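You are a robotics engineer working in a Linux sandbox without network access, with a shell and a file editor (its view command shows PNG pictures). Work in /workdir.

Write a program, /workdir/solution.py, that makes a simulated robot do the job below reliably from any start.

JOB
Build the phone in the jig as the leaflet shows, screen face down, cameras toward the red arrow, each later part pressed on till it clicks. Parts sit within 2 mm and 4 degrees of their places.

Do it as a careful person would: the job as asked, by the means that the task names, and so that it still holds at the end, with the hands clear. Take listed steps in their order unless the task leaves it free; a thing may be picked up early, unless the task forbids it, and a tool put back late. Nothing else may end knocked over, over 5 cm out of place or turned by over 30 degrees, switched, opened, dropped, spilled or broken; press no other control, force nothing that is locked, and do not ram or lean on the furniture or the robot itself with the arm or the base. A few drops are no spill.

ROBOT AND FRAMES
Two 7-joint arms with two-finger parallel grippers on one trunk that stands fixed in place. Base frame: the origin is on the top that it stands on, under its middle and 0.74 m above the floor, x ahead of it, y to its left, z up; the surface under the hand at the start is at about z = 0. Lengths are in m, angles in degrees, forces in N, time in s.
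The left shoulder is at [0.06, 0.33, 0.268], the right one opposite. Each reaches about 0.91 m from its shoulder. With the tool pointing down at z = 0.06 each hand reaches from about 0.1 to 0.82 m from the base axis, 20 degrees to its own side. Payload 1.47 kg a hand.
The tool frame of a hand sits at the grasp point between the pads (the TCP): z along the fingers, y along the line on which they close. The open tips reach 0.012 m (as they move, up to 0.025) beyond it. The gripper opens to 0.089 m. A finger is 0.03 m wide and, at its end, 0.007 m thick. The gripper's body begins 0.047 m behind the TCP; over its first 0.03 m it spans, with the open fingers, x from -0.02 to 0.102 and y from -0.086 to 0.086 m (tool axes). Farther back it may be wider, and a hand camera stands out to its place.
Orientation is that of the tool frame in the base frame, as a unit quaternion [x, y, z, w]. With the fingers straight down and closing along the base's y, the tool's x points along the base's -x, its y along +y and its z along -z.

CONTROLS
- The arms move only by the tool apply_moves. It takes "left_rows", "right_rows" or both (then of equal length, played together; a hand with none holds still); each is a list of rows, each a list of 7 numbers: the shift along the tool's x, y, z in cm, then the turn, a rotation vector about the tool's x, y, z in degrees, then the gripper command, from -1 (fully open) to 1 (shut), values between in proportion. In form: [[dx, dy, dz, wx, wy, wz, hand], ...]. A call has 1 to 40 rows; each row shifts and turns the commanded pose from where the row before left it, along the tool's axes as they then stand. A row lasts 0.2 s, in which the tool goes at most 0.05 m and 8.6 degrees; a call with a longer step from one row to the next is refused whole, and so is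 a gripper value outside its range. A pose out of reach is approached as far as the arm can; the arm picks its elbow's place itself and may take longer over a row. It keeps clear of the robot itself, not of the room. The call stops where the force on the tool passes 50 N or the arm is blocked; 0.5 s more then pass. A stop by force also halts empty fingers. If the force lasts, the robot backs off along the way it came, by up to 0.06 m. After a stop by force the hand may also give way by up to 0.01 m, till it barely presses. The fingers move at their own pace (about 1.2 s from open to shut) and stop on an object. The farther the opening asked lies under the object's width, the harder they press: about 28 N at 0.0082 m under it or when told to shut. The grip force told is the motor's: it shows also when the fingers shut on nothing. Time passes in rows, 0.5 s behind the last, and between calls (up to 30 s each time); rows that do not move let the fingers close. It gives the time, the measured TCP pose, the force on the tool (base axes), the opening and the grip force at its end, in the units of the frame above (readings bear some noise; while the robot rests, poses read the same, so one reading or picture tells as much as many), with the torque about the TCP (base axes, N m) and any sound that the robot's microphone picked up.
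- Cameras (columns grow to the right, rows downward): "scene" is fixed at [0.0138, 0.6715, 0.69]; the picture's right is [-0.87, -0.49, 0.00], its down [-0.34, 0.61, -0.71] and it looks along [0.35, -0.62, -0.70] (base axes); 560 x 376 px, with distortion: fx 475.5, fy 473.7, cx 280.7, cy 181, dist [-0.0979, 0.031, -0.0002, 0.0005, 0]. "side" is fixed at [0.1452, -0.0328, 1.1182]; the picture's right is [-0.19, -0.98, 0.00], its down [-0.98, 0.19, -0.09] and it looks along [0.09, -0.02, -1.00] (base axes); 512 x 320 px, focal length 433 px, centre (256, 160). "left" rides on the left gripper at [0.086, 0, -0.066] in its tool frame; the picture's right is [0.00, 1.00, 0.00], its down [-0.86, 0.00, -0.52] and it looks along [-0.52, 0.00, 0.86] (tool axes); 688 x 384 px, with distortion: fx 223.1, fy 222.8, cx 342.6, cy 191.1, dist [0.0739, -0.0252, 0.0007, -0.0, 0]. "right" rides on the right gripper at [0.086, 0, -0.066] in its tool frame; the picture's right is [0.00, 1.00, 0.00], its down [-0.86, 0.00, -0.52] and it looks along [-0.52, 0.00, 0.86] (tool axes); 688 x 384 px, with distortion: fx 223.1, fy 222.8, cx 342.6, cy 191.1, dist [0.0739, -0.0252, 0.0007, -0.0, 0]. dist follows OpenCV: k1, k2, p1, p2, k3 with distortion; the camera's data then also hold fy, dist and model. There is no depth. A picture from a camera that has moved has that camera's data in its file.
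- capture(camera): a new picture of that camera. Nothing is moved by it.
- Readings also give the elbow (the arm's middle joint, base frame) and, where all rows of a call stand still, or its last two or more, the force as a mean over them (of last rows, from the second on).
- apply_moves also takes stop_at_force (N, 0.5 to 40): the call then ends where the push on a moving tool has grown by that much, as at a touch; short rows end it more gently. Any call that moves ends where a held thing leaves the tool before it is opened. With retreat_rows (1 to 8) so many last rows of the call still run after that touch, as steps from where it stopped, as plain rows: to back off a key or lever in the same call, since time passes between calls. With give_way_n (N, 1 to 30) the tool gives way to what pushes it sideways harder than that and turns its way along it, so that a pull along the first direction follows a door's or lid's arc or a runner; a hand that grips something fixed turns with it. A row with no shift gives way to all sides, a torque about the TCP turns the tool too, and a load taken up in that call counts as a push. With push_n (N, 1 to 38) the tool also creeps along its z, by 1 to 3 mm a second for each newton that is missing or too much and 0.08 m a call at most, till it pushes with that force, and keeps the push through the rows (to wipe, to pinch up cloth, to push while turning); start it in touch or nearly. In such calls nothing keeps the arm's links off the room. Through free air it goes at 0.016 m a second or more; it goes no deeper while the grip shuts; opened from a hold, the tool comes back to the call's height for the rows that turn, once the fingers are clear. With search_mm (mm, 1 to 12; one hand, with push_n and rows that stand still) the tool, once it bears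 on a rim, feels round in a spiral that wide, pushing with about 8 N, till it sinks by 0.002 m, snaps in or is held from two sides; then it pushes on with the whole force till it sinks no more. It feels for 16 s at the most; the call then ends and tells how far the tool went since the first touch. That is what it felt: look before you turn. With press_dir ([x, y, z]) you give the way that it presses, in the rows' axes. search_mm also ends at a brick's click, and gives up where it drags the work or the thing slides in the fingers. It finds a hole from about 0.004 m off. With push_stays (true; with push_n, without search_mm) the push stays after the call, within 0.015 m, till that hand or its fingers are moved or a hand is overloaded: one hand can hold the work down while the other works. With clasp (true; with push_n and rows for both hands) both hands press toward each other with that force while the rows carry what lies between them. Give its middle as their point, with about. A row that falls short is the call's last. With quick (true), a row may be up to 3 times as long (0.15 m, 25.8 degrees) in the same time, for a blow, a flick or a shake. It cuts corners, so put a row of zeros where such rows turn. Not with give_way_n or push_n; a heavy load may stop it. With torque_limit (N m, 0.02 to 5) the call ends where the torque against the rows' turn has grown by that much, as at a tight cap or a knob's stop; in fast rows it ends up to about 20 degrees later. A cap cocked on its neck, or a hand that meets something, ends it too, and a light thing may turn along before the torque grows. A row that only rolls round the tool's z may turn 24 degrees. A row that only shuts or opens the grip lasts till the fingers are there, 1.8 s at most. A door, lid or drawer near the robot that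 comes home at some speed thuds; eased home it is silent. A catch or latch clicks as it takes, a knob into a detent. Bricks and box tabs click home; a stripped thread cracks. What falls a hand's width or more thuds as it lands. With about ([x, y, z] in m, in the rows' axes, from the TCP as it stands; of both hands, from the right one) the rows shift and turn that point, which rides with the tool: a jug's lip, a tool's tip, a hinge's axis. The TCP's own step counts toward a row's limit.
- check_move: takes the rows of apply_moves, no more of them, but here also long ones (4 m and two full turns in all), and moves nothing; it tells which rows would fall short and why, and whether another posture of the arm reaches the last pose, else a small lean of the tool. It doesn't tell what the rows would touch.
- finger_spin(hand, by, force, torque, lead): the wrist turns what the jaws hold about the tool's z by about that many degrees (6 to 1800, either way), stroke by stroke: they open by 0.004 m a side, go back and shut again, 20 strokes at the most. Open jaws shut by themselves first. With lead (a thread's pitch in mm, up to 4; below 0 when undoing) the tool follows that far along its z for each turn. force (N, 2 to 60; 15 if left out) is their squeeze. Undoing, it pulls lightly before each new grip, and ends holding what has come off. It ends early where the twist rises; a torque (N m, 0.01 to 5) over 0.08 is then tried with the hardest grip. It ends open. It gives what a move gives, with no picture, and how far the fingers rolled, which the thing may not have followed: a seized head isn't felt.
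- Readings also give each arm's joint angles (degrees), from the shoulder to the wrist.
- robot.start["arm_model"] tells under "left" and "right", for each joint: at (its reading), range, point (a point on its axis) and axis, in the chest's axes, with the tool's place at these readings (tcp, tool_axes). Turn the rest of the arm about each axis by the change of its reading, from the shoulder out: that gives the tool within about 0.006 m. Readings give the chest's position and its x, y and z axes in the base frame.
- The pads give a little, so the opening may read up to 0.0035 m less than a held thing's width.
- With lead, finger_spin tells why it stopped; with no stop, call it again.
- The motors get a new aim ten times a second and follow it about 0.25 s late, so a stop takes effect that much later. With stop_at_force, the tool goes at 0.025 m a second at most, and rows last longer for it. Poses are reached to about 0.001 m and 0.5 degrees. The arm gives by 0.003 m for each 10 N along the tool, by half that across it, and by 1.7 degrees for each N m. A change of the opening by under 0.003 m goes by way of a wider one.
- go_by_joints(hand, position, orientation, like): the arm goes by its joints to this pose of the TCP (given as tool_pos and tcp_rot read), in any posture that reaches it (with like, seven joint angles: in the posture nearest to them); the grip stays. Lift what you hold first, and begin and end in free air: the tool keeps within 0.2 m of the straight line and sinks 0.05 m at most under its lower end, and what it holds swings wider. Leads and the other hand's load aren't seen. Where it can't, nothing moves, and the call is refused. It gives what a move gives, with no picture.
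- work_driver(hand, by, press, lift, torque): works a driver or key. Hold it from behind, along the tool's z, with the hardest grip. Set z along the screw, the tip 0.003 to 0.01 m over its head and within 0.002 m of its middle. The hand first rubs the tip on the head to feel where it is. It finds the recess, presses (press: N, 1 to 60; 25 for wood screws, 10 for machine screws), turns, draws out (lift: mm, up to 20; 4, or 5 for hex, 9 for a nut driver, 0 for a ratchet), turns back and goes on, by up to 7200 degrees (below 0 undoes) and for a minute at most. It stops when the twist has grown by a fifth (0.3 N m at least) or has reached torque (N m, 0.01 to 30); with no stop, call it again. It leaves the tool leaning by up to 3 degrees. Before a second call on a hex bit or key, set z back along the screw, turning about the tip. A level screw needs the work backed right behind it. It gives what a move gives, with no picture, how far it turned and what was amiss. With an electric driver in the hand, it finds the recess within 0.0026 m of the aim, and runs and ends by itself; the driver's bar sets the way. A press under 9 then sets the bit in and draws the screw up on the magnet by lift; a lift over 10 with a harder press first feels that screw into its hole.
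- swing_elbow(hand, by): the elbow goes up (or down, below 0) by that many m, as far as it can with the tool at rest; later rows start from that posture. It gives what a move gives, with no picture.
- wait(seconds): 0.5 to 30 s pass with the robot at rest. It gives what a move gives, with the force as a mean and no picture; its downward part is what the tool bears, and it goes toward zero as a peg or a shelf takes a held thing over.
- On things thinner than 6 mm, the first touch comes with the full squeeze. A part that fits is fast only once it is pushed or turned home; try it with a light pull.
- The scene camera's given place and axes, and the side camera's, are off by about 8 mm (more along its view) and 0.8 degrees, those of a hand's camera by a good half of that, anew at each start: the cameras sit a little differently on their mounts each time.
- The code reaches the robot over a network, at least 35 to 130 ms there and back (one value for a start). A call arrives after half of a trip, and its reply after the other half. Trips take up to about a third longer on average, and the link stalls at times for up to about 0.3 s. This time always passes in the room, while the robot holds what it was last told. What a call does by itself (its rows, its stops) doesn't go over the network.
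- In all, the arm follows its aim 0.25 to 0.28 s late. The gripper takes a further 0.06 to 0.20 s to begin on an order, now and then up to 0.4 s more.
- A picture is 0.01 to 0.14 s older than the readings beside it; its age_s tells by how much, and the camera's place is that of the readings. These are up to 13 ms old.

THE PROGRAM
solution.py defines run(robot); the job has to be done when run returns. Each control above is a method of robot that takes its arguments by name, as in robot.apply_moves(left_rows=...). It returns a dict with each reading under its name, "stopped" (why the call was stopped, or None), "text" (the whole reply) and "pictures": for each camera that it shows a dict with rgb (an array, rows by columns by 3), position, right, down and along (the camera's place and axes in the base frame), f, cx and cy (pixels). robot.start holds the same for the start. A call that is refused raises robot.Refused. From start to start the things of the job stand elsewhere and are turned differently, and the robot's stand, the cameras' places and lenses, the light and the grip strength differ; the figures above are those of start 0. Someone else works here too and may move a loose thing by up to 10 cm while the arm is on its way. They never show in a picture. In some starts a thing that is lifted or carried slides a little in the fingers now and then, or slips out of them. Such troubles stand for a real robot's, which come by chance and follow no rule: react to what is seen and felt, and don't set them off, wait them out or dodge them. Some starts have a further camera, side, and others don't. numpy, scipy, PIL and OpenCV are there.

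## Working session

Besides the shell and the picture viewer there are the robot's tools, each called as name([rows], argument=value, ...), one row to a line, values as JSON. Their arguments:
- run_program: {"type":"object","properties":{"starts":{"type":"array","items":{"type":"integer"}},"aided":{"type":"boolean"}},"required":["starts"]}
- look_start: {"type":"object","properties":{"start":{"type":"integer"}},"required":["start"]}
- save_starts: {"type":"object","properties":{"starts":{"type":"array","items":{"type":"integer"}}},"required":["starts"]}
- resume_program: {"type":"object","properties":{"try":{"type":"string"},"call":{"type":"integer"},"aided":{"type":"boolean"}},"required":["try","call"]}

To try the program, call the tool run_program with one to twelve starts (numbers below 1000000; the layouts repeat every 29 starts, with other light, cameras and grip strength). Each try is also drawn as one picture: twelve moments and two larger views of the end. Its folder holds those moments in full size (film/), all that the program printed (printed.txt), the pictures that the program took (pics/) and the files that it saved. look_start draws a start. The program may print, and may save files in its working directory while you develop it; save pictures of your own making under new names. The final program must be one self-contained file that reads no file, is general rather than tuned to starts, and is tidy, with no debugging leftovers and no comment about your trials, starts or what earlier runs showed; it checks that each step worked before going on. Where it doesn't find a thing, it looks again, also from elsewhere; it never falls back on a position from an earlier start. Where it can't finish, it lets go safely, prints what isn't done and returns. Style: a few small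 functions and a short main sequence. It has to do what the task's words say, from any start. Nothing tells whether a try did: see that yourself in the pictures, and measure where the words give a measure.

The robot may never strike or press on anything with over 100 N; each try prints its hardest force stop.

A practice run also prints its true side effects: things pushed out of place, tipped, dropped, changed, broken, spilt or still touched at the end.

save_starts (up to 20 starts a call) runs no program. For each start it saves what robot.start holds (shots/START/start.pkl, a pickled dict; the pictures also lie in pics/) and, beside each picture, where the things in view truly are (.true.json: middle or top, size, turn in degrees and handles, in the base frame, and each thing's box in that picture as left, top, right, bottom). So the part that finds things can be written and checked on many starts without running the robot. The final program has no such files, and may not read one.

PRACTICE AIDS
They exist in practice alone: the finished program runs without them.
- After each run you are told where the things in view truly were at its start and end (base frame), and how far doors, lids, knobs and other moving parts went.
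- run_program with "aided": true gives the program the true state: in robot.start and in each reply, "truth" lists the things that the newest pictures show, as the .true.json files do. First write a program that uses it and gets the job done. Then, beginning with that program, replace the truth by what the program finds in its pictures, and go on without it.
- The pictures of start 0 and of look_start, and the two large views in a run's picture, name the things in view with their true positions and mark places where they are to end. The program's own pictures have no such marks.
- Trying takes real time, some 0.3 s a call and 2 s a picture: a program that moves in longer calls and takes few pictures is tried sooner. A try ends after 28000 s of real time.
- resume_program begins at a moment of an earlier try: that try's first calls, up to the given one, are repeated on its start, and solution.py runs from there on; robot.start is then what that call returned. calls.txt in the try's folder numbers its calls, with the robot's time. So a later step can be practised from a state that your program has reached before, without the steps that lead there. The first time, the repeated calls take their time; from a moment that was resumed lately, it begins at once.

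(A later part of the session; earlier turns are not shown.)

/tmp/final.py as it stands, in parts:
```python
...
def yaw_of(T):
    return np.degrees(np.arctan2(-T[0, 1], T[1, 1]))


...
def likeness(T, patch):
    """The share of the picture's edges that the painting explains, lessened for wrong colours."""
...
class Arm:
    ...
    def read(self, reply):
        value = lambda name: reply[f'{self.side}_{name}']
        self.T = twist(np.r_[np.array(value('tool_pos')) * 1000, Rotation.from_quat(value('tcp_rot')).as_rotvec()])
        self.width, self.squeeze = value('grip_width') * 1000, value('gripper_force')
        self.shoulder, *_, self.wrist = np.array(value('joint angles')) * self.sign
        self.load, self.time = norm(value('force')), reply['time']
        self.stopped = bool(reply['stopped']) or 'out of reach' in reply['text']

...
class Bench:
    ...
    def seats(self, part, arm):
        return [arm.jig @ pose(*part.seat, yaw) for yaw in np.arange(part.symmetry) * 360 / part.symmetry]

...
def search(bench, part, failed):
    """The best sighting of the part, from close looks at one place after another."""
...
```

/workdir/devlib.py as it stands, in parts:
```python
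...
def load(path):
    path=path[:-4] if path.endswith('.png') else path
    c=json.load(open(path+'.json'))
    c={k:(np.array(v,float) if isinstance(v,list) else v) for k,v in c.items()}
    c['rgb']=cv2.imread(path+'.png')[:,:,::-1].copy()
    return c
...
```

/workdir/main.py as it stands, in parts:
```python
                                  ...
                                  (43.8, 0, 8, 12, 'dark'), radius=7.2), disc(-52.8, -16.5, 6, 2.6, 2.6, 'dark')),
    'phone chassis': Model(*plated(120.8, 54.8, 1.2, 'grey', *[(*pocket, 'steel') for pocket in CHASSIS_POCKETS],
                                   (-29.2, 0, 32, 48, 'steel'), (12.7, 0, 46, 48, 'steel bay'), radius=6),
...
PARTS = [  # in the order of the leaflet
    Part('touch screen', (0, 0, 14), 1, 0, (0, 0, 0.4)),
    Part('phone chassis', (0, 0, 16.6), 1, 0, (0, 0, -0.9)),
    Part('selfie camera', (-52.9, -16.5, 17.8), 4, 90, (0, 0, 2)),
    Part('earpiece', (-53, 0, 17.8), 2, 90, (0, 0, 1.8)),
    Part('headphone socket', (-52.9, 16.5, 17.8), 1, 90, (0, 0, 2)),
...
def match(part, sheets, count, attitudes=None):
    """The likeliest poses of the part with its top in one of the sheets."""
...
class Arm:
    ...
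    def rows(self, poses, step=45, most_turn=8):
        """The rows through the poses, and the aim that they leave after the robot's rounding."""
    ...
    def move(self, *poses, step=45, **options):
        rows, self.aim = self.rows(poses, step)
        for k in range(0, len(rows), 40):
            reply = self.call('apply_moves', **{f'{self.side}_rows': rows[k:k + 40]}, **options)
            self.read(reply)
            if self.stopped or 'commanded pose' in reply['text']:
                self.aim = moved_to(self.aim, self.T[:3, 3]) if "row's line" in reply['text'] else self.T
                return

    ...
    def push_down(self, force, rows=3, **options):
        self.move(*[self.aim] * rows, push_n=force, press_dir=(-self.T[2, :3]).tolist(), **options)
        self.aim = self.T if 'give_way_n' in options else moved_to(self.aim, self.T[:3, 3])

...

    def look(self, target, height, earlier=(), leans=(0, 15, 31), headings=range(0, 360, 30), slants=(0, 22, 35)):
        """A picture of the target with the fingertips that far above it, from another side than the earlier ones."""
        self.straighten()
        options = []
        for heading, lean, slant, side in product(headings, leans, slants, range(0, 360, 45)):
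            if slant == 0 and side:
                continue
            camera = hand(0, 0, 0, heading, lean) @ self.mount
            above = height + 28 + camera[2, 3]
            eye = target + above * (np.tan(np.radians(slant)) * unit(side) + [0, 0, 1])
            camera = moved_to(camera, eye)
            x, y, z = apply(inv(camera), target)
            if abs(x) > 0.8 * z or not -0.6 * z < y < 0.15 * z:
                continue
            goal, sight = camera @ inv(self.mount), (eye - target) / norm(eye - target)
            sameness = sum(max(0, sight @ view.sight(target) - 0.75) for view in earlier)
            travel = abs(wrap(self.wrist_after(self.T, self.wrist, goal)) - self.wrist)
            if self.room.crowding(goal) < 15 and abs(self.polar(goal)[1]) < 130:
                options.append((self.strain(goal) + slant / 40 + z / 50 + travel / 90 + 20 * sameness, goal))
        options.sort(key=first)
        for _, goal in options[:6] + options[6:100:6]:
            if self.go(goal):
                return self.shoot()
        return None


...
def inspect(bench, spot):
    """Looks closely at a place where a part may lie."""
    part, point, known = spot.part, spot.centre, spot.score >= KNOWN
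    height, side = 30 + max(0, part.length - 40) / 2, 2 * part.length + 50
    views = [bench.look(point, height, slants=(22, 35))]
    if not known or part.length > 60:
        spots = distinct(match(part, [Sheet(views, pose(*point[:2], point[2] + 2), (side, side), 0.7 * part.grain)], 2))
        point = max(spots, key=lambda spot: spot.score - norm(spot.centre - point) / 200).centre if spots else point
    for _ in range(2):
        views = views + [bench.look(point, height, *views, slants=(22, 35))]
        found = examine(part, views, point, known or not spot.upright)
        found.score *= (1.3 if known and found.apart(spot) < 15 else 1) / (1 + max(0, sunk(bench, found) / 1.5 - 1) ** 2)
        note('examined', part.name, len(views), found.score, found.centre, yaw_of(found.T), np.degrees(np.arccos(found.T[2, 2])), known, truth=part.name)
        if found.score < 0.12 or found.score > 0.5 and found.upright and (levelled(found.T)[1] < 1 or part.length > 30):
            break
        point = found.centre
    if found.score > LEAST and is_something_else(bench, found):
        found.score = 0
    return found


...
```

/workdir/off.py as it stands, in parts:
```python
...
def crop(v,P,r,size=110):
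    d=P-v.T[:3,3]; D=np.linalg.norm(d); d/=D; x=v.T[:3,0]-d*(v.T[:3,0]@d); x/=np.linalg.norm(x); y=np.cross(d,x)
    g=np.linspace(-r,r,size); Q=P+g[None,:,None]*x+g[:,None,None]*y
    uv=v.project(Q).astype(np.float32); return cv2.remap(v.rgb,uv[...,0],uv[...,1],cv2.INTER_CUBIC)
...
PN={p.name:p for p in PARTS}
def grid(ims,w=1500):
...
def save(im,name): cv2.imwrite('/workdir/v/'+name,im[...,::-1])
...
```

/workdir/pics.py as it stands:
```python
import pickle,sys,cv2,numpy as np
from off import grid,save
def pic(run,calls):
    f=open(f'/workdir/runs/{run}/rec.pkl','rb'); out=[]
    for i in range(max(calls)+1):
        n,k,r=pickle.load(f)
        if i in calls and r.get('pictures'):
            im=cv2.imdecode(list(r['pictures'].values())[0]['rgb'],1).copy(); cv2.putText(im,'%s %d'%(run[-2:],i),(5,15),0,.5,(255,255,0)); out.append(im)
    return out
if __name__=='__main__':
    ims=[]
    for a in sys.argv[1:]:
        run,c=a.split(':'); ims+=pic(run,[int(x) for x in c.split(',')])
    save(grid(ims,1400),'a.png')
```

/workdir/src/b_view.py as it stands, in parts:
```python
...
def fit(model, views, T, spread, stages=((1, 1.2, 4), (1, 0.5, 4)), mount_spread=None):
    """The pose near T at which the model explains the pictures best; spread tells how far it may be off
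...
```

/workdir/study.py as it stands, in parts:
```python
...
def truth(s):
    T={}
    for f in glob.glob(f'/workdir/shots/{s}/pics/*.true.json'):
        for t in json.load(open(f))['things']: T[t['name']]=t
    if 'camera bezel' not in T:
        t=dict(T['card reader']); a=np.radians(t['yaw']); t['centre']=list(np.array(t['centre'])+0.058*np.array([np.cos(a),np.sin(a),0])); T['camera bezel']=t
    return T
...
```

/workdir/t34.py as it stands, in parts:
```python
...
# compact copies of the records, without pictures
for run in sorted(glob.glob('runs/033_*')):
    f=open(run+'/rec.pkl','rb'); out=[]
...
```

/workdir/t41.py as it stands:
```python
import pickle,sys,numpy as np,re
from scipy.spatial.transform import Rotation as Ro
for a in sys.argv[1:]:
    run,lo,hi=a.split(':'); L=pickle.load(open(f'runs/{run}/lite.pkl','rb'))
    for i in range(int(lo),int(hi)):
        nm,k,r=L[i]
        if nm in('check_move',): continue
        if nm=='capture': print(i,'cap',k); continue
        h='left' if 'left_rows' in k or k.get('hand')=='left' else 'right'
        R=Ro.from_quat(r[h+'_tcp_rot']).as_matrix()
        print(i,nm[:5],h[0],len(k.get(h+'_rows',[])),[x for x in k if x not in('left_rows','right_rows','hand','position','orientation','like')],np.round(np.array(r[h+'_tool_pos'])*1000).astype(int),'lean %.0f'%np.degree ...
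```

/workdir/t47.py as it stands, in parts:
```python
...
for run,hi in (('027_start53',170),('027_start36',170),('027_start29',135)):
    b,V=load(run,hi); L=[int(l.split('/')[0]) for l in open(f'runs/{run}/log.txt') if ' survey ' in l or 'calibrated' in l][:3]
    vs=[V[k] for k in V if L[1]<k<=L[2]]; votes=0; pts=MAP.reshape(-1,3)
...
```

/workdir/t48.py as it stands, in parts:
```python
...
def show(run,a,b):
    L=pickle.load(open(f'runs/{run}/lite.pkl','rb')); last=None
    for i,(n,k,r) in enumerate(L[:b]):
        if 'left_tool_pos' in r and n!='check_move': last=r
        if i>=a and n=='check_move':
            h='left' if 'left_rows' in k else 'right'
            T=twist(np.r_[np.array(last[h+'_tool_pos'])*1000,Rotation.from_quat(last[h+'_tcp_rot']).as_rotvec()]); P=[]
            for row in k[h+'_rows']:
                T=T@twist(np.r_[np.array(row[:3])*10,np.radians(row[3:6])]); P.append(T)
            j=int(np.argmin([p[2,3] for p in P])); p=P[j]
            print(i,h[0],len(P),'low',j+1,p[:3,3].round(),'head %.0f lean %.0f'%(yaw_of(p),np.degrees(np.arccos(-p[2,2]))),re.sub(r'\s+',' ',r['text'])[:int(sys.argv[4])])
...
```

```bash
cd /workdir && export OMP_NUM_THREADS=1 && cat > t59.py <<'E'
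import pickle,sys,glob,re,numpy as np,collections
from main import *
def f(v,n=1): return ' '.join('%.*f'%(n,x) for x in v)
C=collections.defaultdict(collections.Counter); PN={p.name:p for p in PARTS}; det=[]
for run in sorted(sum((glob.glob('runs/'+g) for g in sys.argv[1].split(',')),[])):
    L=pickle.load(open(run+'/lite.pkl','rb')); b=pickle.load(open(run+'/state_0.pkl','rb')); seqs=[]
    for line in open(run+'/log.txt'):
        m=re.match(r'\d+/\d+ plan (.*) (left|right)',line)
        if m: seqs.append((m.group(1),[]))
        m=re.match(r'(\d+)/\d+ (touch|push|search) \[(.*?)\]',line)
        if m: seqs[-1][1].append((int(m.group(1)),m.group(2),np.array(m.group(3).split(),float)))
    for name,s in seqs:
        if not s or name=='touch screen': continue
        out=[]; stage='none'
        for n,(i,kind,p) in enumerate(s):
            nm,k,r=L[i]; h='left' if 'left_rows' in k else 'right'; a=[a for a in b.arms if a.side==h][0]; J=a.jig[:3,:3].T; F=J@r[h+'_force']
            snd=''.join(w[0].upper() for w in re.findall('snap|pop',' '.join(re.findall('heard.*',r['text']))))
            if 'S' in snd and stage=='none': stage=kind+str(n)
            out.append((f(p) if n in(0,len(s)-1) else '%.1f'%p[2])+'(%.0f)'%F[2]+snd)
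        C[name][stage]+=1
        if len(s)>3 and name!='back shell': det.append('%s %s: %s'%(name[:9],run[-2:],' | '.join(out)))
for n,c in C.items(): print(n[:9],dict(sorted(c.items())))
print('\n'.join(sorted(det)))
E
python t59.py '033_*'
```

```text
phone cha {'none': 3, 'push2': 4, 'search3': 3, 'touch0': 2}
selfie ca {'none': 1, 'push1': 3, 'search3': 2, 'touch0': 6}
earpiece {'push1': 2, 'search3': 1, 'touch0': 9}
headphone {'push1': 5, 'search3': 1, 'touch0': 6}
port boar {'push1': 4, 'search3': 2, 'touch0': 6}
vibration {'none': 3, 'push1': 2, 'push2': 1, 'touch0': 7}
loudspeak {'none': 2, 'push1': 1, 'search3': 2, 'touch0': 7}
mainboard {'push1': 4, 'touch0': 7}
zoom came {'push1': 2, 'search3': 1, 'touch0': 8}
wide came {'push1': 2, 'push2': 2, 'touch0': 7}
card read {'push1': 3, 'touch0': 8}
pouch bat {'push1': 4, 'push2': 2, 'search3': 3, 'touch0': 2}
speaker c {'none': 1, 'push1': 2, 'touch0': 9}
board cov {'push1': 3, 'push2': 1, 'search3': 2, 'touch0': 4}
back shel {'none': 1, 'push1': 2, 'push2': 1, 'search3': 6, 'touch0': 1}
camera be {'none': 1, 'push2': 2, 'touch0': 4}
board cov 60: -0.8 0.8 2.4(1) | 1.8(3) | 1.6(4) | -1.4 -0.1 0.1(1)S
board cov 61: 0.5 -0.8 2.4(-0) | 1.5(3) | 1.3(4) | -0.4 1.3 0.3(-0)S
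earpiece 61: -0.2 -0.7 2.0(0) | 1.5(4) | 1.5(4) | 0.2 -2.0 0.4(1)S
headphone 61: -0.1 0.5 1.8(1) | 1.5(2) | 1.3(5) | 0.5 1.9 0.3(0)S
loudspeak 61: -0.2 0.9 1.8(1) | 1.4(5) | 1.3(5) | -0.6 2.1 0.2(1)S
loudspeak 76: -0.1 -0.2 7.0(1) | 6.9(3) | 6.9(6) | 1.3 -3.3 4.9(3)
loudspeak 76: 1.1 -0.3 5.6(1) | 5.5(2) | 5.3(5) | 1.0 1.7 0.0(3)
loudspeak 81: -0.0 0.7 1.5(0) | 1.1(4) | 0.5(6) | 0.3 -0.7 0.3(0)S
phone cha 59: -0.9 0.7 1.9(2) | 1.7(3) | 1.4(5) | -1.6 -0.2 1.4(-0)S
phone cha 61: 0.1 -0.5 1.8(0) | 1.7(2) | 1.5(5) | 1.3 -1.3 1.7(1)
phone cha 76: 0.4 -0.3 1.0(1) | 0.7(3) | 0.6(4) | -1.9 0.1 0.7(4)
phone cha 81: -0.4 0.1 1.3(0) | 1.2(3) | 1.1(5) | -1.7 -0.7 1.2(1)
phone cha 84: -0.2 0.6 1.9(-0) | 1.5(2) | 1.5(5) | -0.7 -0.3 0.3(0)S
phone cha 86: 0.3 0.3 2.4(1) | 2.2(3) | 2.1(6) | -0.6 -0.6 0.7(1)S
port boar 61: 0.0 -0.7 4.0(1) | 1.5(3) | 1.5(4) | -0.3 -2.4 0.8(0)S
port boar 81: 0.2 0.1 2.1(0) | 1.4(3) | 1.3(6) | 0.1 1.8 0.4(2)S
pouch bat 61: -0.2 -0.2 2.0(1) | 1.8(4) | 1.7(4) | -0.2 -0.7 0.2(0)S
pouch bat 76: 0.0 0.0 1.2(0) | 0.7(3) | 0.6(4) | -0.8 -0.1 -0.4(1)S
pouch bat 81: -0.4 -0.1 2.1(-0) | 1.9(4) | 1.8(4) | -0.2 0.6 0.2(1)S
selfie ca 70: 0.4 0.6 1.9(0) | 1.7(3) | 1.6(4) | 1.2 2.1 0.8(1)SP
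selfie ca 81: -0.4 0.3 1.8(1) | 1.4(4) | 1.3(5) | -1.6 -0.2 0.2(1)S
speaker c 81: 0.2 0.7 5.3(0) | 4.6(3) | 4.1(4) | -3.8 1.3 -1.1(2)P
zoom came 82: -0.3 -0.1 3.9(1) | 3.5(4) | 3.2(6) | 0.8 0.2 0.4(-1)SP
```

```bash
cd /workdir && export OMP_NUM_THREADS=1 OPENBLAS_NUM_THREADS=1 && sed -n '/^class Patch/,$p' src/b_view.py; tail -14 off.py | cut -c1-200; nproc; cat > t60.py <<'E'
from off import *
import re
from multiprocessing import Pool
def go(run):
    calls=[]
    for line in open(f'runs/{run}/log.txt'):
        m=re.match(r'\d+/\d+ plan (.*) (left|right)',line)
        if m: name=m.group(1)
        m=re.match(r'(\d+)/\d+ in hand',line)
        if m and PARTS.index(PN[name]) in (2,3,4,5,7): calls.append(int(m.group(1)))
    b,V=load(run,calls[-1]+1); part=PARTS[1]; out=[]
    for c in calls[:5]:
        v=V[c]; seat=b.seats(part,v.arm)[0]; T,(p,)=fit(part.model,[v],seat,[2,2,.1,.1,.1,3]); D=inv(seat)@T
        out.append('%s %.1f %.1f %.1f (%.1f)'%(v.arm.side[0],*D[:2,3],yaw_of(D),likeness(T,p)))
    t=v.truth['phone chassis']
    return run[-2:]+' '+' | '.join(out)+' T%s'%t['yaw']
with Pool(4) as P: print('\n'.join(P.map(go,[r[5:] for r in sorted(glob.glob('runs/033_*'))])))
E
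python t60.py
```

```text
class Patch:
    """The piece of a picture round a model, to be compared with a painting of that model."""
    FINE = 4

    def __init__(self, model, view, T, coarse=1, soft=0.5):
        self.model, self.view, self.soft = model, view, soft
        pixels, frame = view.project(apply(T, model.points)), np.array(view.rgb.shape[1::-1])
        self.step = step = int(coarse * np.ceil(np.sqrt(np.prod(np.ptp(pixels, axis=0)) + 1) / 220))
        self.corner = np.clip(pixels.min(0) - 8 * step, 0, frame - 5 * step).astype(int)
        (left, top), (w, h) = self.corner, np.clip((np.minimum(pixels.max(0) + 8 * step, frame) - self.corner) // step, 4, None).astype(int)
        crop = lambda image: cv2.resize(np.float32(image[top:top + h * step, left:left + w * step]), (w, h), interpolation=cv2.INTER_AREA)
        self.image = blur(crop(view.rgb), soft)
        self.usable = cv2.erode(crop(view.unhidden()), np.ones((3, 3))) > 0.99
        self.cells = np.arange(h * self.FINE)[:, None] // self.FINE * w + np.arange(w * self.FINE) // self.FINE
        self.rays = view.rays(np.dstack(np.meshgrid(range(w), range(h))) * step + self.corner + (step - 1) / 2).reshape(h, w, 3)

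    def cover(self, C):
        """The share that each shade has of each pixel; C is the model's pose in the camera's frame."""
        model, count = self.model, len(self.model.shades)
        pixels = (self.view.pixels(apply(C, model.points)) - self.corner + 0.5) * self.FINE / self.step - 0.5
        self.faces = model.paint(pixels, inv(C)[:3, 3], self.cells.shape)
        cover = np.bincount((self.cells * count + np.r_[0, model.shade][self.faces]).ravel(), minlength=self.usable.size * count)
        cover = cover.reshape(*self.usable.shape, count).astype(np.float32) / self.FINE ** 2
        return blur(cover, np.hypot(self.view.arm.blur / self.step, self.soft))

    def smooth(self, image, weight, sigma):
        weight = np.float32(weight)[..., None]
        return blur(image * weight, sigma) / (blur(weight, sigma) + 1e-9)

    def detail(self, image):
        return image - self.smooth(image, self.usable, 3)

    def compare(self, C):
        """Chooses the colours that suit the picture best, and finds what the painting leaves unexplained."""
        cover = self.cover(C)
        outside, self.shares = cover[..., :1], cover[..., 1:]
        ground = self.smooth(self.image, (outside[..., 0] > 0.97) * self.usable + 1e-4, 2.5)
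        own, details = self.image - outside * ground, self.detail(self.shares)
        self.edges = (blur(np.abs(details).sum(2), 1) > 0.04) & self.usable
        a, b, flat = details[self.edges], self.detail(own)[self.edges], self.shares[self.usable]
        self.weights, anchor = np.ones(len(a), np.float32), 0.01 * np.eye(a.shape[1])
        for _ in range(2):
            self.colours = np.float32(solve(a.T * self.weights @ a + 0.01 * flat.T @ flat + anchor,
                                            a.T * self.weights @ b + 0.01 * flat.T @ own[self.usable] + anchor.sum(1)[:, None] * self.image.mean((0, 1))))
            self.errors = b - a @ self.colours
            squares = (self.errors ** 2).sum(1)
            self.weights = 1 / (1 + squares / (6 * np.median(np.r_[squares, 0]) + 20))
        self.painting = self.detail(self.shares @ self.colours + outside * ground)
        self.contrast = self.painting[self.edges] + self.errors
        self.variance = 10 * np.mean(np.r_[self.weights * squares, 10])

    def slopes(self, C):
        """How the painting changes with a small twist of the model in its own frame."""
        model, back = self.model, inv(C)
        eye, ways, faces = back[:3, 3], self.rays @ back[:3, :3].T, self.faces[2::self.FINE, 2::self.FINE].astype(int) - 1
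        depth = (model.offsets[faces] - model.normals[faces] @ eye) / np.minimum((model.normals[faces] * ways).sum(2), -1e-3)
        farthest = apply(C, model.points)[:, 2].max()
        depth = cv2.erode(np.where(faces < 0, farthest, np.minimum(depth, farthest)), np.ones((3, 3)))
        depth = np.where(depth < farthest, depth, cv2.erode(depth, np.ones((7, 7))))[self.edges, None]
        points, rays, slopes = eye + ways[self.edges] * depth, self.rays[self.edges], 0
        for axis in (0, 1):
            flow = (C[axis, :3] - rays[:, axis, None] * C[2, :3]) * self.view.focal[axis] / self.step / np.maximum(depth, 10)
            gradient = cv2.Sobel(self.painting, -1, 1 - axis, axis, ksize=1)[self.edges] / 2
            slopes = slopes - gradient[:, :, None] * np.c_[flow, np.cross(points, flow)][:, None]
        return slopes

    def equations(self, T):
        C = inv(self.view.T) @ T
        self.compare(C)
        slopes = self.slopes(C)
        weighted = (slopes * self.weights[:, None, None]).reshape(-1, 6).T / self.variance
        return weighted @ slopes.reshape(-1, 6), weighted @ self.errors.ravel()


def adjoint(T):
    return np.block([[T[:3, :3], np.cross(T[:3, 3], T[:3, :3], axis=0)], [np.zeros((3, 3)), T[:3, :3]]])


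def fit(model, views, T, spread, stages=((1, 1.2, 4), (1, 0.5, 4)), mount_spread=None):
    """The pose near T at which the model explains the pictures best; spread tells how far it may be off
    along and about its own axes. With mount_spread the camera's place on the hand is fitted as well."""
    arm, guess, nominal = views[0].arm, T, views[0].arm.mount
    stiffness = 1 / (np.r_[spread, mount_spread or [1e-4] * 6] * np.tile(np.repeat([1, np.pi / 180], 3), 2)) ** 2
    for coarse, soft, rounds in stages:
        patches = [Patch(model, view, T, coarse, soft) for view in views]
        for _ in range(rounds):
            H, g = np.diag(stiffness), -stiffness * np.r_[untwist(inv(guess) @ T), untwist(inv(nominal) @ arm.mount)]
            for patch in patches:
                own, pull = patch.equations(T)
                link = np.hstack([np.eye(6), -adjoint(inv(T) @ patch.view.T)])
                H, g = H + link.T @ own @ link, g + link.T @ pull
            change = solve(H, g)
            T = T @ twist(change[:6])
            if mount_spread:
                arm.mount = arm.mount @ twist(change[6:])
    return T, patches
    return np.vstack(out)
def save(im,name): cv2.imwrite('/workdir/v/'+name,im[...,::-1])
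def load(run,upto):
    f=open(f'/workdir/runs/{run}/rec.pkl','rb'); b=pickle.load(open(f'/workdir/runs/{run}/state_0.pkl','rb')); V={}; arms={a.side:a for a in b.arms}; truth={}
    b.arms[0].room.gaps=b.arms[0].room.gaps.astype(np.float32)
    for i in range(upto+1):
        try: n,k,r=pickle.load(f)
        except Exception: break
        if 'left_tool_pos' in r:
            for a in b.arms: a.read(r)
        for t in r.get('truth',[]) or []: truth={**truth,t['name']:t}
        if n=='capture': V[i]=View(rec.unpack(r)['pictures'][k['camera']],arms[k['camera']]); V[i].truth=truth
    b.spots={PN[p.name]:[Sighting(PN[p.name],x.T,x.score) for x in s] for p,s in b.spots.items()}
    return b,V
1
59 l 0.0 0.1 0.1 (0.7) | l -0.0 0.3 0.0 (0.7) | l 0.1 0.3 -0.1 (0.6) | l -0.1 0.2 0.0 (0.2) | l 0.1 0.5 0.0 (0.3) T-90.0
60 l -0.0 0.4 0.2 (0.7) | l -0.0 0.2 0.1 (0.7) | l 0.0 0.6 0.0 (0.6) | l 0.3 -0.2 0.3 (0.2) | l -0.4 -0.0 0.1 (0.3) T-90.0
61 l 0.2 0.3 -2.2 (0.8) | l 0.5 -0.2 -2.1 (0.7) | l 0.2 0.4 -2.2 (0.6) | l -0.9 -1.6 1.2 (0.2) | l -0.5 -0.2 -2.1 (0.2) T-92.0
64 l 0.3 0.8 0.3 (0.7) | l 0.3 0.0 0.3 (0.7) | l 0.6 0.6 0.1 (0.6) | l 0.3 0.4 0.3 (0.2) T-90.0
70 l 0.7 0.2 1.1 (0.6) | l 0.4 0.5 -0.1 (0.6) | l 0.5 0.2 0.0 (0.6) | l 0.6 -0.3 0.0 (0.2) | l 0.7 1.0 0.1 (0.2) T-90.0
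76 l -0.5 0.0 -1.0 (0.7) | l 0.1 -0.4 -0.8 (0.7) | l -0.0 -0.2 -0.8 (0.6) | l 0.4 1.1 1.0 (0.4) | l -1.9 0.5 2.8 (0.1) T-87.0
77 l -0.4 0.2 0.3 (0.7) | l -0.3 0.0 0.3 (0.6) | l -0.1 0.5 0.2 (0.5) | l 0.0 -0.1 0.3 (0.2) | l -0.4 -0.2 0.2 (0.3) T-90.0
80 l 0.0 0.0 0.2 (0.7) | l 0.2 0.0 0.4 (0.7) | r -0.2 -0.2 0.2 (0.5) | l 0.6 0.4 -0.0 (0.3) | r -0.8 -0.5 0.0 (0.4) T-90.0
81 r -0.4 -0.1 1.5 (0.7) | l 0.3 0.4 1.4 (0.7) | l 0.6 0.3 1.5 (0.6) | l 0.5 -0.4 0.9 (0.2) | l -0.6 -0.3 1.5 (0.2) T-88.0
82 l 0.1 0.4 -0.1 (0.7) | l -0.3 -0.2 0.1 (0.7) | l 0.3 0.2 -0.0 (0.6) | l 0.1 0.1 -0.1 (0.2) | l 0.1 0.6 0.1 (0.3) T-90.0
84 l -0.2 -0.3 0.5 (0.7) | l 0.2 -0.0 0.7 (0.7) | l 0.2 0.0 0.4 (0.6) | l -0.0 -0.4 0.4 (0.2) | l -1.2 -0.5 0.5 (0.2) T-89.0
86 l 0.2 -0.1 -0.5 (0.7) | l 0.5 -0.0 -0.3 (0.7) | l -0.1 -0.3 -0.3 (0.6) | l 1.0 1.5 0.7 (0.4) | l 0.3 0.4 -0.2 (0.4) T-90.0
```

```bash
cd /workdir && export OMP_NUM_THREADS=1 && cat > t61.py <<'E'
import pickle,sys,glob,re,numpy as np,collections
from main import *
np.set_printoptions(precision=2,suppress=True,linewidth=200)
PN={p.name:p for p in PARTS}; D=[]; E=collections.defaultdict(list)
for run in sorted(glob.glob('runs/033_*')+glob.glob('runs/029_*')):
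    L=pickle.load(open(run+'/lite.pkl','rb'))
    for line in open(run+'/log.txt'):
        m=re.match(r'\d+/\d+ plan (.*) (left|right)',line)
        if m: name,h=m.groups()
        m=re.match(r'(\d+)/\d+ touch \[(.*?)\]',line)
        if m:
            i=int(m.group(1)); p=np.array(m.group(2).split(),float); pos=lambda j:np.array(L[j][2][h+'_tool_pos'])*1000
            d=pos(i)-pos(i-1); d=np.array([-d[1],d[0],d[2]]); n=0
            while L[i-1-n][0]!='capture': n+=1
            D.append([*p[:2],*d,n,h=='left',PARTS.index(PN[name])])
    for i in range(2,len(L)):
        nm,k,r=L[i]
        if nm!='apply_moves' or L[i-1][0]!='apply_moves': continue
        h='left' if 'left_rows' in k else 'right'; rows=np.array(k[h+'_rows']); d=(np.array(r[h+'_tool_pos'])-L[i-1][2][h+'_tool_pos'])*1000
        R=Rotation.from_quat(r[h+'_tcp_rot']).as_matrix(); c=R@rows[:,:3].sum(0)*10
        if np.abs(rows[:,3:6]).sum()>1 or h+'_rows' not in L[i-1][1]: continue
        kind=','.join(x for x in k if x[-4:]!='rows' and x!='press_dir')+(' still' if norm(c)==0 else ' <2' if norm(c)<2 else ' <8' if norm(c)<8 else ' long')+(' after stop' if L[i-1][2]['stopped'] or 'push_n' in L[i-1][1] else '')
        E[kind].append(d[:2]-c[:2]*(not r['stopped']))
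D=np.array(D); print(len(D),'touch mean',D[:,:2].mean(0),'sd',D[:,:2].std(0),'before sd',(D[:,:2]-D[:,2:4]).std(0),'change sd',D[:,2:4].std(0))
for lo,hi in((0,1.5),(1.5,2.5),(2.5,4),(4,20)):
    s=(-D[:,4]>=lo)&(-D[:,4]<hi); print('descent',lo,hi,s.sum(),D[s,:2].std(0),D[s,2:4].std(0))
for n in(1,2,3,4): s=D[:,5]==n; print('settle calls',n,s.sum(),D[s,:2].std(0))
for k,v in sorted(E.items()):
    if len(v)>15: print(k,len(v),1.48*np.median(np.abs(v),axis=0))
E
python t61.py
```

```text
354 touch mean [-0.06  0.03] sd [0.44 0.43] before sd [0.46 0.47] change sd [0.44 0.43]
descent 0 1.5 16 [0.41 0.46] [0.29 0.43]
descent 1.5 2.5 69 [0.46 0.49] [0.43 0.47]
descent 2.5 4 174 [0.41 0.41] [0.42 0.4 ]
descent 4 20 94 [0.47 0.4 ] [0.47 0.46]
settle calls 1 53 [0.36 0.36]
settle calls 2 89 [0.43 0.44]
settle calls 3 50 [0.45 0.45]
settle calls 4 30 [0.39 0.4 ]
 <2 3239 [0.53 0.5 ]
 <8 249 [0.66 0.7 ]
 long 1241 [0.7  0.69]
 long after stop 661 [0.62 0.65]
 still 1729 [0.15 0.15]
 still after stop 97 [0. 0.]
push_n still after stop 564 [0.15 0.15]
push_n,give_way_n still after stop 354 [0.15 0.15]
push_n,search_mm still after stop 74 [1.04 0.81]
stop_at_force <8 826 [0.44 0.44]
stop_at_force long 400 [0.44 0.59]
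```

```bash
cd /workdir && awk '/== built port board/{f=1} f' runs/033_start64/log.txt | grep -v -E 'straight|near \[\]|before grip' | sed 's/examined/ex/; s/headings/h/; s/vibration //' | cut -c1-118 | head -52; grep -E 'motor' runs/033_start64/log.txt | head -4 | cut -c1-130
```

```text
534/87 == built port board cpu 92 t 823.70
544/89 ex motor 2 0.98 [225.5 -46.1 2.0] 9.74 0.00 True T[226 -46   2] y-163.0 t0 z[0 4]
546/89 plan motor right 0.57 lean 30 0 0 h 99.74 -0.07 True 0 crowd 0
565/90 gripped [-0.1 0.1 0.9] 8.30 17.90
569/90 carry False 5.30 0.10 True
569/90 TROUBLE the part was lost on the way
576/92 ex motor 2 0.06 [313.3 -23.8 20.9] 15.61 0.00 True T[318 -95   5] y132.0 t90 z[-1 10]
585/93 near [[[316.8 -93.1] 4.17]]
596/95 ex motor 2 0.40 [318.1 -94.9 4.6] -141.75 90.00 True T[318 -95   5] y132.0 t90 z[-1 10]
599/96 ex motor 3 0.43 [318.1 -94.9 4.6] -141.58 90.00 True T[318 -95   5] y132.0 t90 z[-1 10]
601/96 plan motor right 3.23 lean 3 57 0 h -141.58 45.00 False 0 crowd 0
608/97 gripped [0.1 -0.0 4.7] 0.00 19.50
609/97 TROUBLE the grip missed
616/99 ex motor 2 0.38 [318.3 -94.8 3.2] 36.92 88.19 True T[318 -95   5] y128.0 t90 z[-1 10]
619/100 ex motor 3 0.36 [318.8 -95.4 4.6] 36.13 90.00 True T[318 -95   5] y128.0 t90 z[-1 10]
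669/108 near [[[25.2 -75.2] 1.32] [[31.7 -45.6] 1.31]]
680/110 ex motor 2 0.00 [25.2 -75.2 10.9] -0.00 0.00 True T[318 -95   5] y128.0 t90 z[-1 10]
686/112 ex motor 2 0.00 [31.7 -45.6 10.9] -0.00 0.00 True T[318 -95   5] y128.0 t90 z[-1 10]
705/116 ex motor 2 0.12 [312.0 -32.2 16.9] 89.00 90.00 False T[318 -95   5] y128.0 t90 z[-1 10]
711/118 ex motor 2 0.01 [331.8 -31.2 14.8] 87.29 98.41 False T[318 -95   5] y128.0 t90 z[-1 10]
724/120 ex motor 2 0.01 [283.8 -20.9 15.3] -0.93 90.00 False T[318 -95   5] y128.0 t90 z[-1 10]
730/122 ex motor 2 0.03 [331.5 -31.9 14.4] 79.54 103.83 False T[318 -95   5] y128.0 t90 z[-1 10]
732/122 plan motor right 9.75 lean 3 57 0 h -143.87 45.00 False 0 crowd 0
739/123 gripped [-0.4 0.5 3.3] 5.90 3.50
740/123 TROUBLE the grip missed
747/125 ex motor 2 0.34 [318.6 -94.3 2.9] 37.93 84.19 True T[318 -95   5] y128.0 t90 z[-1 10]
750/126 ex motor 3 0.31 [318.7 -95.1 4.7] -143.44 90.00 True T[318 -95   5] y128.0 t90 z[-1 10]
770/130 near [[[215.1 24.3] 1.85]]
781/132 ex motor 2 0.13 [218.0 38.3 3.8] 9.25 0.00 True T[318 -95   5] y128.0 t90 z[-1 10]
784/133 ex motor 3 0.10 [218.1 43.0 3.5] 6.85 0.00 True T[318 -95   5] y128.0 t90 z[-1 10]
821/141 ex motor 2 0.13 [312.4 -32.1 17.1] 88.48 90.00 False T[318 -95   5] y128.0 t90 z[-1 10]
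824/142 ex motor 3 0.01 [332.0 -31.1 15.0] -95.31 90.00 False T[318 -95   5] y128.0 t90 z[-1 10]
830/144 ex motor 2 0.04 [338.0 -31.8 15.3] -89.23 90.00 False T[318 -95   5] y128.0 t90 z[-1 10]
836/146 ex motor 2 0.13 [311.8 -32.3 18.1] -93.16 90.00 False T[318 -95   5] y128.0 t90 z[-1 10]
839/147 ex motor 3 0.01 [305.6 -34.7 11.0] 89.37 90.00 False T[318 -95   5] y128.0 t90 z[-1 10]
845/149 ex motor 2 0.00 [407.3 -30.5 11.0] -0.00 0.00 False T[318 -95   5] y128.0 t90 z[-1 10]
918/170 survey 21 5
927/172 ex motor 2 0.33 [455.6 320.9 15.5] 9.50 21.14 False T[318 -95   5] y128.0 t90 z[-1 10]
930/173 ex motor 3 0.33 [454.0 331.4 14.8] 13.99 0.00 False T[318 -95   5] y128.0 t90 z[-1 10]
930/173 rival card reader 0.63 True 3.63
947/178 ex motor 2 0.11 [295.8 82.3 21.4] -7.65 24.02 False T[318 -95   5] y128.0 t90 z[-1 10]
955/180 ex motor 2 0.29 [318.7 -94.9 4.6] -145.07 90.00 False T[318 -95   5] y128.0 t90 z[-1 10]
958/181 ex motor 3 0.27 [318.6 -94.8 4.6] -143.77 90.00 False T[318 -95   5] y128.0 t90 z[-1 10]
966/183 ex motor 2 0.31 [454.7 331.4 15.3] -2.82 19.71 False T[318 -95   5] y128.0 t90 z[-1 10]
969/184 ex motor 3 0.33 [454.9 321.1 14.7] 19.07 0.00 False T[318 -95   5] y128.0 t90 z[-1 10]
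969/184 rival card reader 0.62 True 3.92
975/186 ex motor 2 0.09 [296.2 83.5 21.1] -11.92 0.00 False T[318 -95   5] y128.0 t90 z[-1 10]
981/188 ex motor 2 0.13 [403.2 264.4 10.9] -0.28 0.00 False T[318 -95   5] y128.0 t90 z[-1 10]
984/189 ex motor 3 0.13 [403.2 264.4 11.0] -0.99 0.00 False T[318 -95   5] y128.0 t90 z[-1 10]
992/191 ex motor 2 0.09 [457.8 276.0 15.7] 22.33 0.00 False T[318 -95   5] y128.0 t90 z[-1 10]
1053/209 survey 18 14
1066/211 ex motor 2 0.33 [453.6 331.1 15.0] 24.12 0.00 False T[318 -95   5] y128.0 t90 z[-1 10]
183/43 examined vibration motor 2 0.52 [318.8 21.0 15.9] 31.94 0.00 False T[319  20  16] y-118.0 t0 z[14 18]
185/43 plan vibration motor left 9.41 lean 30 0 0 headings 31.94 -0.00 False 0 crowd 0
218/46 examined vibration motor 2 1.07 [225.7 -45.9 2.1] 14.71 0.00 True T[226 -46   2] y-163.0 t0 z[0 4]
544/89 examined vibration motor 2 0.98 [225.5 -46.1 2.0] 9.74 0.00 True T[226 -46   2] y-163.0 t0 z[0 4]
```

```bash
cd /workdir && python t41.py 033_start64:549:570 033_start64:604:610 033_start64:735:741 | sed -E 's/\[[- 0-9]{20,}\]//' | cut -c1-170; grep -h gripped runs/033_*/log.txt | sed 's/.*\[//; s/\].*//' | awk '{z=$3; b=(z<0.5?"<0.5":z<1?"<1":z<1.5?"<1.5":z<2.5?"<2.5":">2.5"); c[b]++} END{for(k in c) print k,c[k]}'; grep -h TROUBLE runs/033_*/log.txt | cut -d' ' -f2- | sort | uniq -c
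```

```text
549 cap {'camera': 'right'}
550 apply r 3 [] [224 -46  34] lean 30 w16.6   []
551 apply r 2 [] [226 -47  36] lean 30 w16.6   []
552 apply r 2 [] [226 -47  36] lean 30 w16.6   []
553 apply r 2 [] [224 -46  34] lean 30 w16.6   []
554 apply r 2 [] [226 -47  35] lean 30 w16.6   []
555 apply r 3 ['stop_at_force'] [226 -46  31] lean 30 w16.6   []
556 apply r 2 [] [226 -46  31] lean 30 w16.6   []
557 apply r 2 [] [226 -46  31] lean 30 w16.6   []
558 apply r 2 [] [225 -47  31] lean 30 w16.6   []
559 apply r 2 [] [226 -47  31] lean 30 w16.6   []
560 apply r 2 [] [225 -47  31] lean 30 w16.6   []
561 apply r 2 [] [226 -46  30] lean 30 w16.6   []
562 apply r 2 [] [226 -46  30] lean 30 w16.6   []
563 apply r 2 [] [225 -47  31] lean 30 w16.6   []
564 apply r 2 [] [225 -47  31] lean 30 w16.6   []
565 apply r 2 [] [225 -46  32] lean 30 w8.3   []
566 apply r 2 [] [224 -47  51] lean 30 w8.3   []
568 apply r 40 [] [290 -20 100] lean 0 w8.3   []
569 apply r 9 [] [296 -19 100] lean 11 w5.3  row 6 (right hand): the held thing left the tool; the comma []
604 cap {'camera': 'right'}
605 apply r 3 [] [329 -90  37] lean 3 w16.4   []
606 apply r 2 [] [328 -88  37] lean 3 w16.4   []
607 apply r 4 ['stop_at_force'] [326 -88  32] lean 3 w16.4  row 4 (right hand): the force on the tool changed by as muc []
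608 apply r 2 [] [327 -88  34] lean 3 w0.0   []
609 apply r 2 [] [328 -89  41] lean 3 w3.7  row 2 (right hand): the held thing left the tool; the comma []
735 cap {'camera': 'right'}
736 apply r 3 [] [329 -88  36] lean 3 w16.3   []
737 apply r 2 [] [328 -89  37] lean 3 w16.3   []
738 apply r 4 ['stop_at_force'] [327 -88  32] lean 3 w16.3  row 4 (right hand): the force on the tool changed by as muc []
739 apply r 2 [] [327 -88  32] lean 3 w5.9   []
740 apply r 2 [] [327 -88  39] lean 3 w4.2  row 2 (right hand): the held thing left the tool; the comma []
<1 23
<0.5 238
<2.5 6
<1.5 4
>2.5 2
      1 TROUBLE no grip was found for the earpiece
     15 TROUBLE the fingers met something
     18 TROUBLE the grip missed
      3 TROUBLE the part is no longer there
     11 TROUBLE the part was lost on the way
      1 TROUBLE the part was lost over its place
```

```bash
cd /workdir && python pics.py 033_start64:604,616 && python - <<'E'
import pickle
L=pickle.load(open('/workdir/runs/033_start64/lite.pkl','rb'))
for c in (606,607,608,737,738,739): r=L[c][2]; print(c,r['right_tool_pos'],r['right_force'],r['right_torque'],r['right_joint angles'],r['text'][:150].replace('\n','/'))
E
grep -h -B3 -E 'met something|grip missed|no longer there' runs/033_*/log.txt | grep -E 'plan|blocked|gripped|longer' | sed -E 's/^([0-9]+)\/[0-9]+ plan ([a-z]+).* ([lr])[a-z]+ ([0-9.]+) lean ([0-9]+ -?[0-9]+).*/\n\1 \2 \3 \4 l\5/; s/^[0-9]+\/[0-9]+ //' | tr '\n' ' ' | sed 's/  /\n/g' | cut -c1-100
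```

```text
606 [0.3277, -0.0883, 0.0367] [0.4, 0.0, 0.0] [-0.01, 0.04, 0.01] [72.0, 1.9, -29.4, 154.0, 1.1, 21.6, 3.2] 
607 [0.3265, -0.0884, 0.0319] [-0.8, -0.1, 0.7] [0.01, -0.04, -0.02] [71.9, 2.8, -29.0, 154.2, 2.3, 20.6, 2.5] stopped in row 4 (right hand): the force on the tool changed by as much as was asked; the commanded pose now lies on the row's line, as far along as t
608 [0.3272, -0.0879, 0.0338] [-0.6, -0.7, 4.8] [-0.07, 0.05, 0.01] [71.9, 2.5, -29.1, 154.0, 1.9, 21.0, 2.7] 
737 [0.3283, -0.0887, 0.0374] [0.3, -0.4, 0.7] [0.03, 0.01, 0.0] [37.3, 1.5, 4.7, 154.1, -1.3, 21.4, 6.6] 
738 [0.3273, -0.088, 0.032] [-0.2, -0.5, 0.2] [-0.01, 0.02, -0.02] [37.3, 2.5, 4.8, 154.2, -1.7, 20.3, 7.0] stopped in row 4 (right hand): the force on the tool changed by as much as was asked; the commanded pose now lies on the row's line, as far along as t
739 [0.3273, -0.088, 0.0324] [0.3, 1.2, 2.9] [-0.01, -0.02, 0.01] [37.3, 2.4, 4.8, 154.2, -1.7, 20.4, 7.0] 
 726 card r 5.03 l30 0 gripped [0.0 0.7 1.7] 4.20 6.20
752 card r 7.09 l45 0 gripped [0.0 0.2 1.7] 7.00 3.30
779 card l 6.85 l30 0 gripped [0.6 0.6 2.1] 4.30 4.30
277 earpiece r 5.99 l18 0 blocked [-0.3 0.4 4.7]
303 earpiece r 11.71 l18 0 blocked [0.1 0.1 4.3]
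320 earpiece l 14.99 l45 0 blocked [0.5 0.0 4.6]
688 wide l 19.04 l45 0 gripped [0.6 0.4 0.7] 7.50 0.10
294 selfie l 2.49 l30 0 gripped [0.2 -0.5 0.7] 0.00 14.30
681 card l 1.14 l30 0 gripped [-0.0 0.2 0.6] 2.60 0.00
601 vibration r 3.23 l3 57 gripped [0.1 -0.0 4.7] 0.00 19.50
732 vibration r 9.75 l3 57 gripped [-0.4 0.5 3.3] 5.90 3.50
525 vibration l 0.58 l30 0 TROUBLE the part is no longer there
551 vibration l 0.63 l30 0 gripped [0.2 -0.2 1.3] 0.00 0.00
708 wide l 0.68 l30 0 gripped [0.5 0.1 0.9] 7.90 0.10
261 earpiece l 7.14 l3 57 blocked [0.6 -0.6 2.6]
629 vibration l 2.58 l18 0 blocked [0.2 -0.4 3.8]
772 zoom l 6.04 l45 0 TROUBLE the part is no longer there
784 zoom l 11.88 l45 0 TROUBLE the part is no longer there
560 wide l 1.08 l30 0 gripped [-0.3 -0.5 0.3] 12.80 14.10
469 vibration r 4.00 l30 0 gripped [0.1 0.8 1.5] 2.00 2.10
487 vibration r 4.00 l30 0 blocked [-0.1 0.4 1.2]
507 vibration r 4.00 l30 0 gripped [0.3 0.7 0.4] 0.00 0.10
532 vibration r 4.00 l30 0 gripped [-0.6 0.9 1.1] 0.00 0.60
550 vibration r 4.00 l30 0 gripped [1.6 0.2 1.8] 2.30 0.20
619 vibration r 13.31 l30 0 blocked [-0.1 1.0 1.6]
168 wide r 15.26 l45 0 gripped [0.2 0.7 1.9] 6.70 0.10
186 wide r 16.49 l30 0 blocked [0.6 -0.0 2.1]
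202 wide r 16.49 l30 0 blocked [-0.9 -0.2 2.3]
219 wide r 17.04 l18 0 blocked [-0.5 -0.8 1.8]
234 wide r 17.07 l18 0 blocked [0.4 0.5 2.1]
253 wide l 15.91 l45 0 blocked [-1.0 -0.6 2.2]
276 wide l 16.27 l68 0 blocked [0.6 -0.1 2.5]
297 wide r 17.49 l60 0 blocked [0.3 -0.2 2.7]
313 wide r 17.70 l18 0 gripped [0.7 0.6 0.9] 12.80 10.60
334 wide r 17.41 l18 0 blocked [1.2 -0.4 1.3]
568 port l 1.49 l30 0 gripped [0.1 -0.0 0.5] 12.00 20.70 
```

View /workdir/v/a.png

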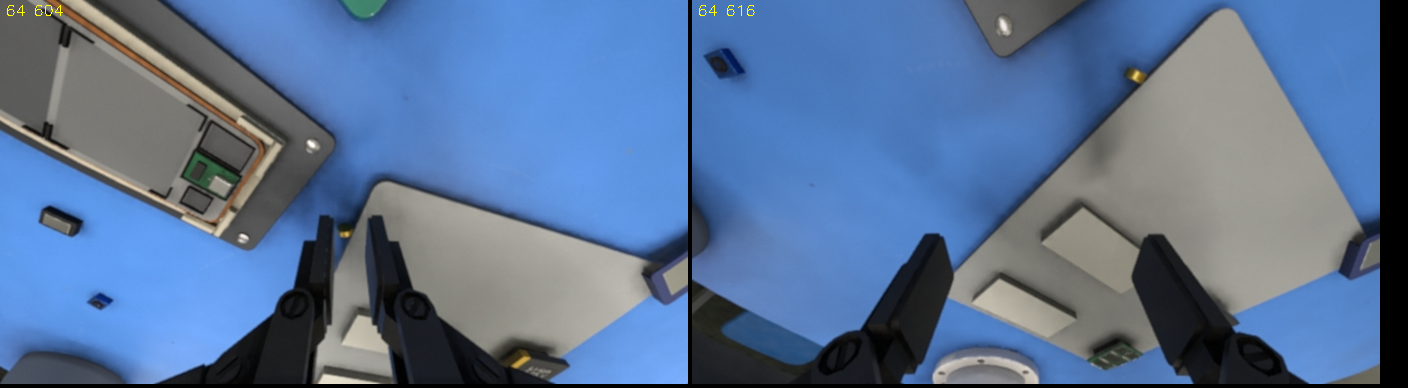

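```bash
cd /workdir && f(){ grep -l "^$1/.*plan $2" runs/033_*/log.txt | cut -d/ -f2; }; A=""; for x in "726 card" "277 earp" "469 vib" "168 wide" "294 self" "681 card" "708 wide" "568 port" "551 vib" "772 zoom"; do set -- $x; r=$(f $1 $2); l=$(awk -F/ -v a=$1 '$1>=a' runs/$r/log.txt | grep -m1 'before grip'); n=$(awk -F/ -v a=$1 '$1>a+3' runs/$r/log.txt | grep -m1 'examined' | sed 's/.* T\[/T[/'); echo "$r $2 $l -> $n" | cut -c10-150; A="$A $r:${l%%/*}"; done; cat > t62.py <<'E'
from off import *
import re
ims=[]
for a in sys.argv[1:]:
    run,c=a.split(':'); c=int(c); b,V=load(run,c)
    P=np.array(re.search(r'^%d/\d+ .*?\[(.*?)\]'%c,open(f'runs/{run}/log.txt').read(),re.M).group(1).split(),float)
    im=crop(V[c],P,38,240).copy(); cv2.putText(im,a[9:],(3,14),0,.5,(255,255,0)); ims.append(im)
save(grid(ims,1230),'a.png')
E
OMP_NUM_THREADS=1 python t62.py $A
```

```text
59 card 730/115 before grip 0.59 0.33 [293.7 -26.0 21.5] T[293 -26  22] y-172.0 t27 z[16 28] -> T[295 -28  21] y176.0 t21 z[16 25]
60 earp 280/53 before grip 0.71 0.74 [199.4 290.2 1.8] T[199 290   2] y-74.0 t0 z[0 4] -> T[199 290   2] y-74.0 t0 z[0 4]
84 vib 472/97 before grip 0.57 0.41 [299.7 -17.7 21.3] T[300 -18  21] y-132.0 t164 z[17 25] -> T[299 -19  21] y-133.0 t167 z[17 25]
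86 wide 172/44 before grip 0.85 0.54 [294.0 -21.0 16.8] T[294 -22  16] y-66.0 t0 z[14 18] -> T[295 -22  16] y-68.0 t0 z[14 18]
61 self 297/54 before grip 0.77 0.71 [349.8 190.3 9.7] T[350 190   8] y-96.0 t0 z[ 6 11] -> T[349 191   8] y-94.0 t0 z[ 6 11]
61 card 685/96 before grip 0.73 0.70 [421.7 314.6 15.2] T[422 314  15] y-77.0 t0 z[13 16] -> T[429 316  12] y-75.0 t60 z[ 6 17]
70 wide 711/106 before grip 0.80 0.72 [395.8 167.9 3.7] T[396 169   2] y121.0 t0 z[0 4] -> T[399 171   2] y125.0 t0 z[0 4]
86 port 572/103 before grip 0.64 0.58 [352.4 227.8 13.9] T[352 228  15] y-86.0 t0 z[13 18] -> T[351 228  15] y-88.0 t0 z[13 18]
70 vib 554/87 before grip 0.81 0.83 [214.2 127.9 2.3] T[214 128   2] y-139.0 t0 z[0 4] -> T[213 130   2] y-136.0 t0 z[0 4]
77 zoom 775/109 before grip -0.07 0.34 [77.6 6.3 2.5] T[78  6  2] y-165.0 t0 z[0 4] -> T[78  6  2] y-165.0 t0 z[0 4]
```

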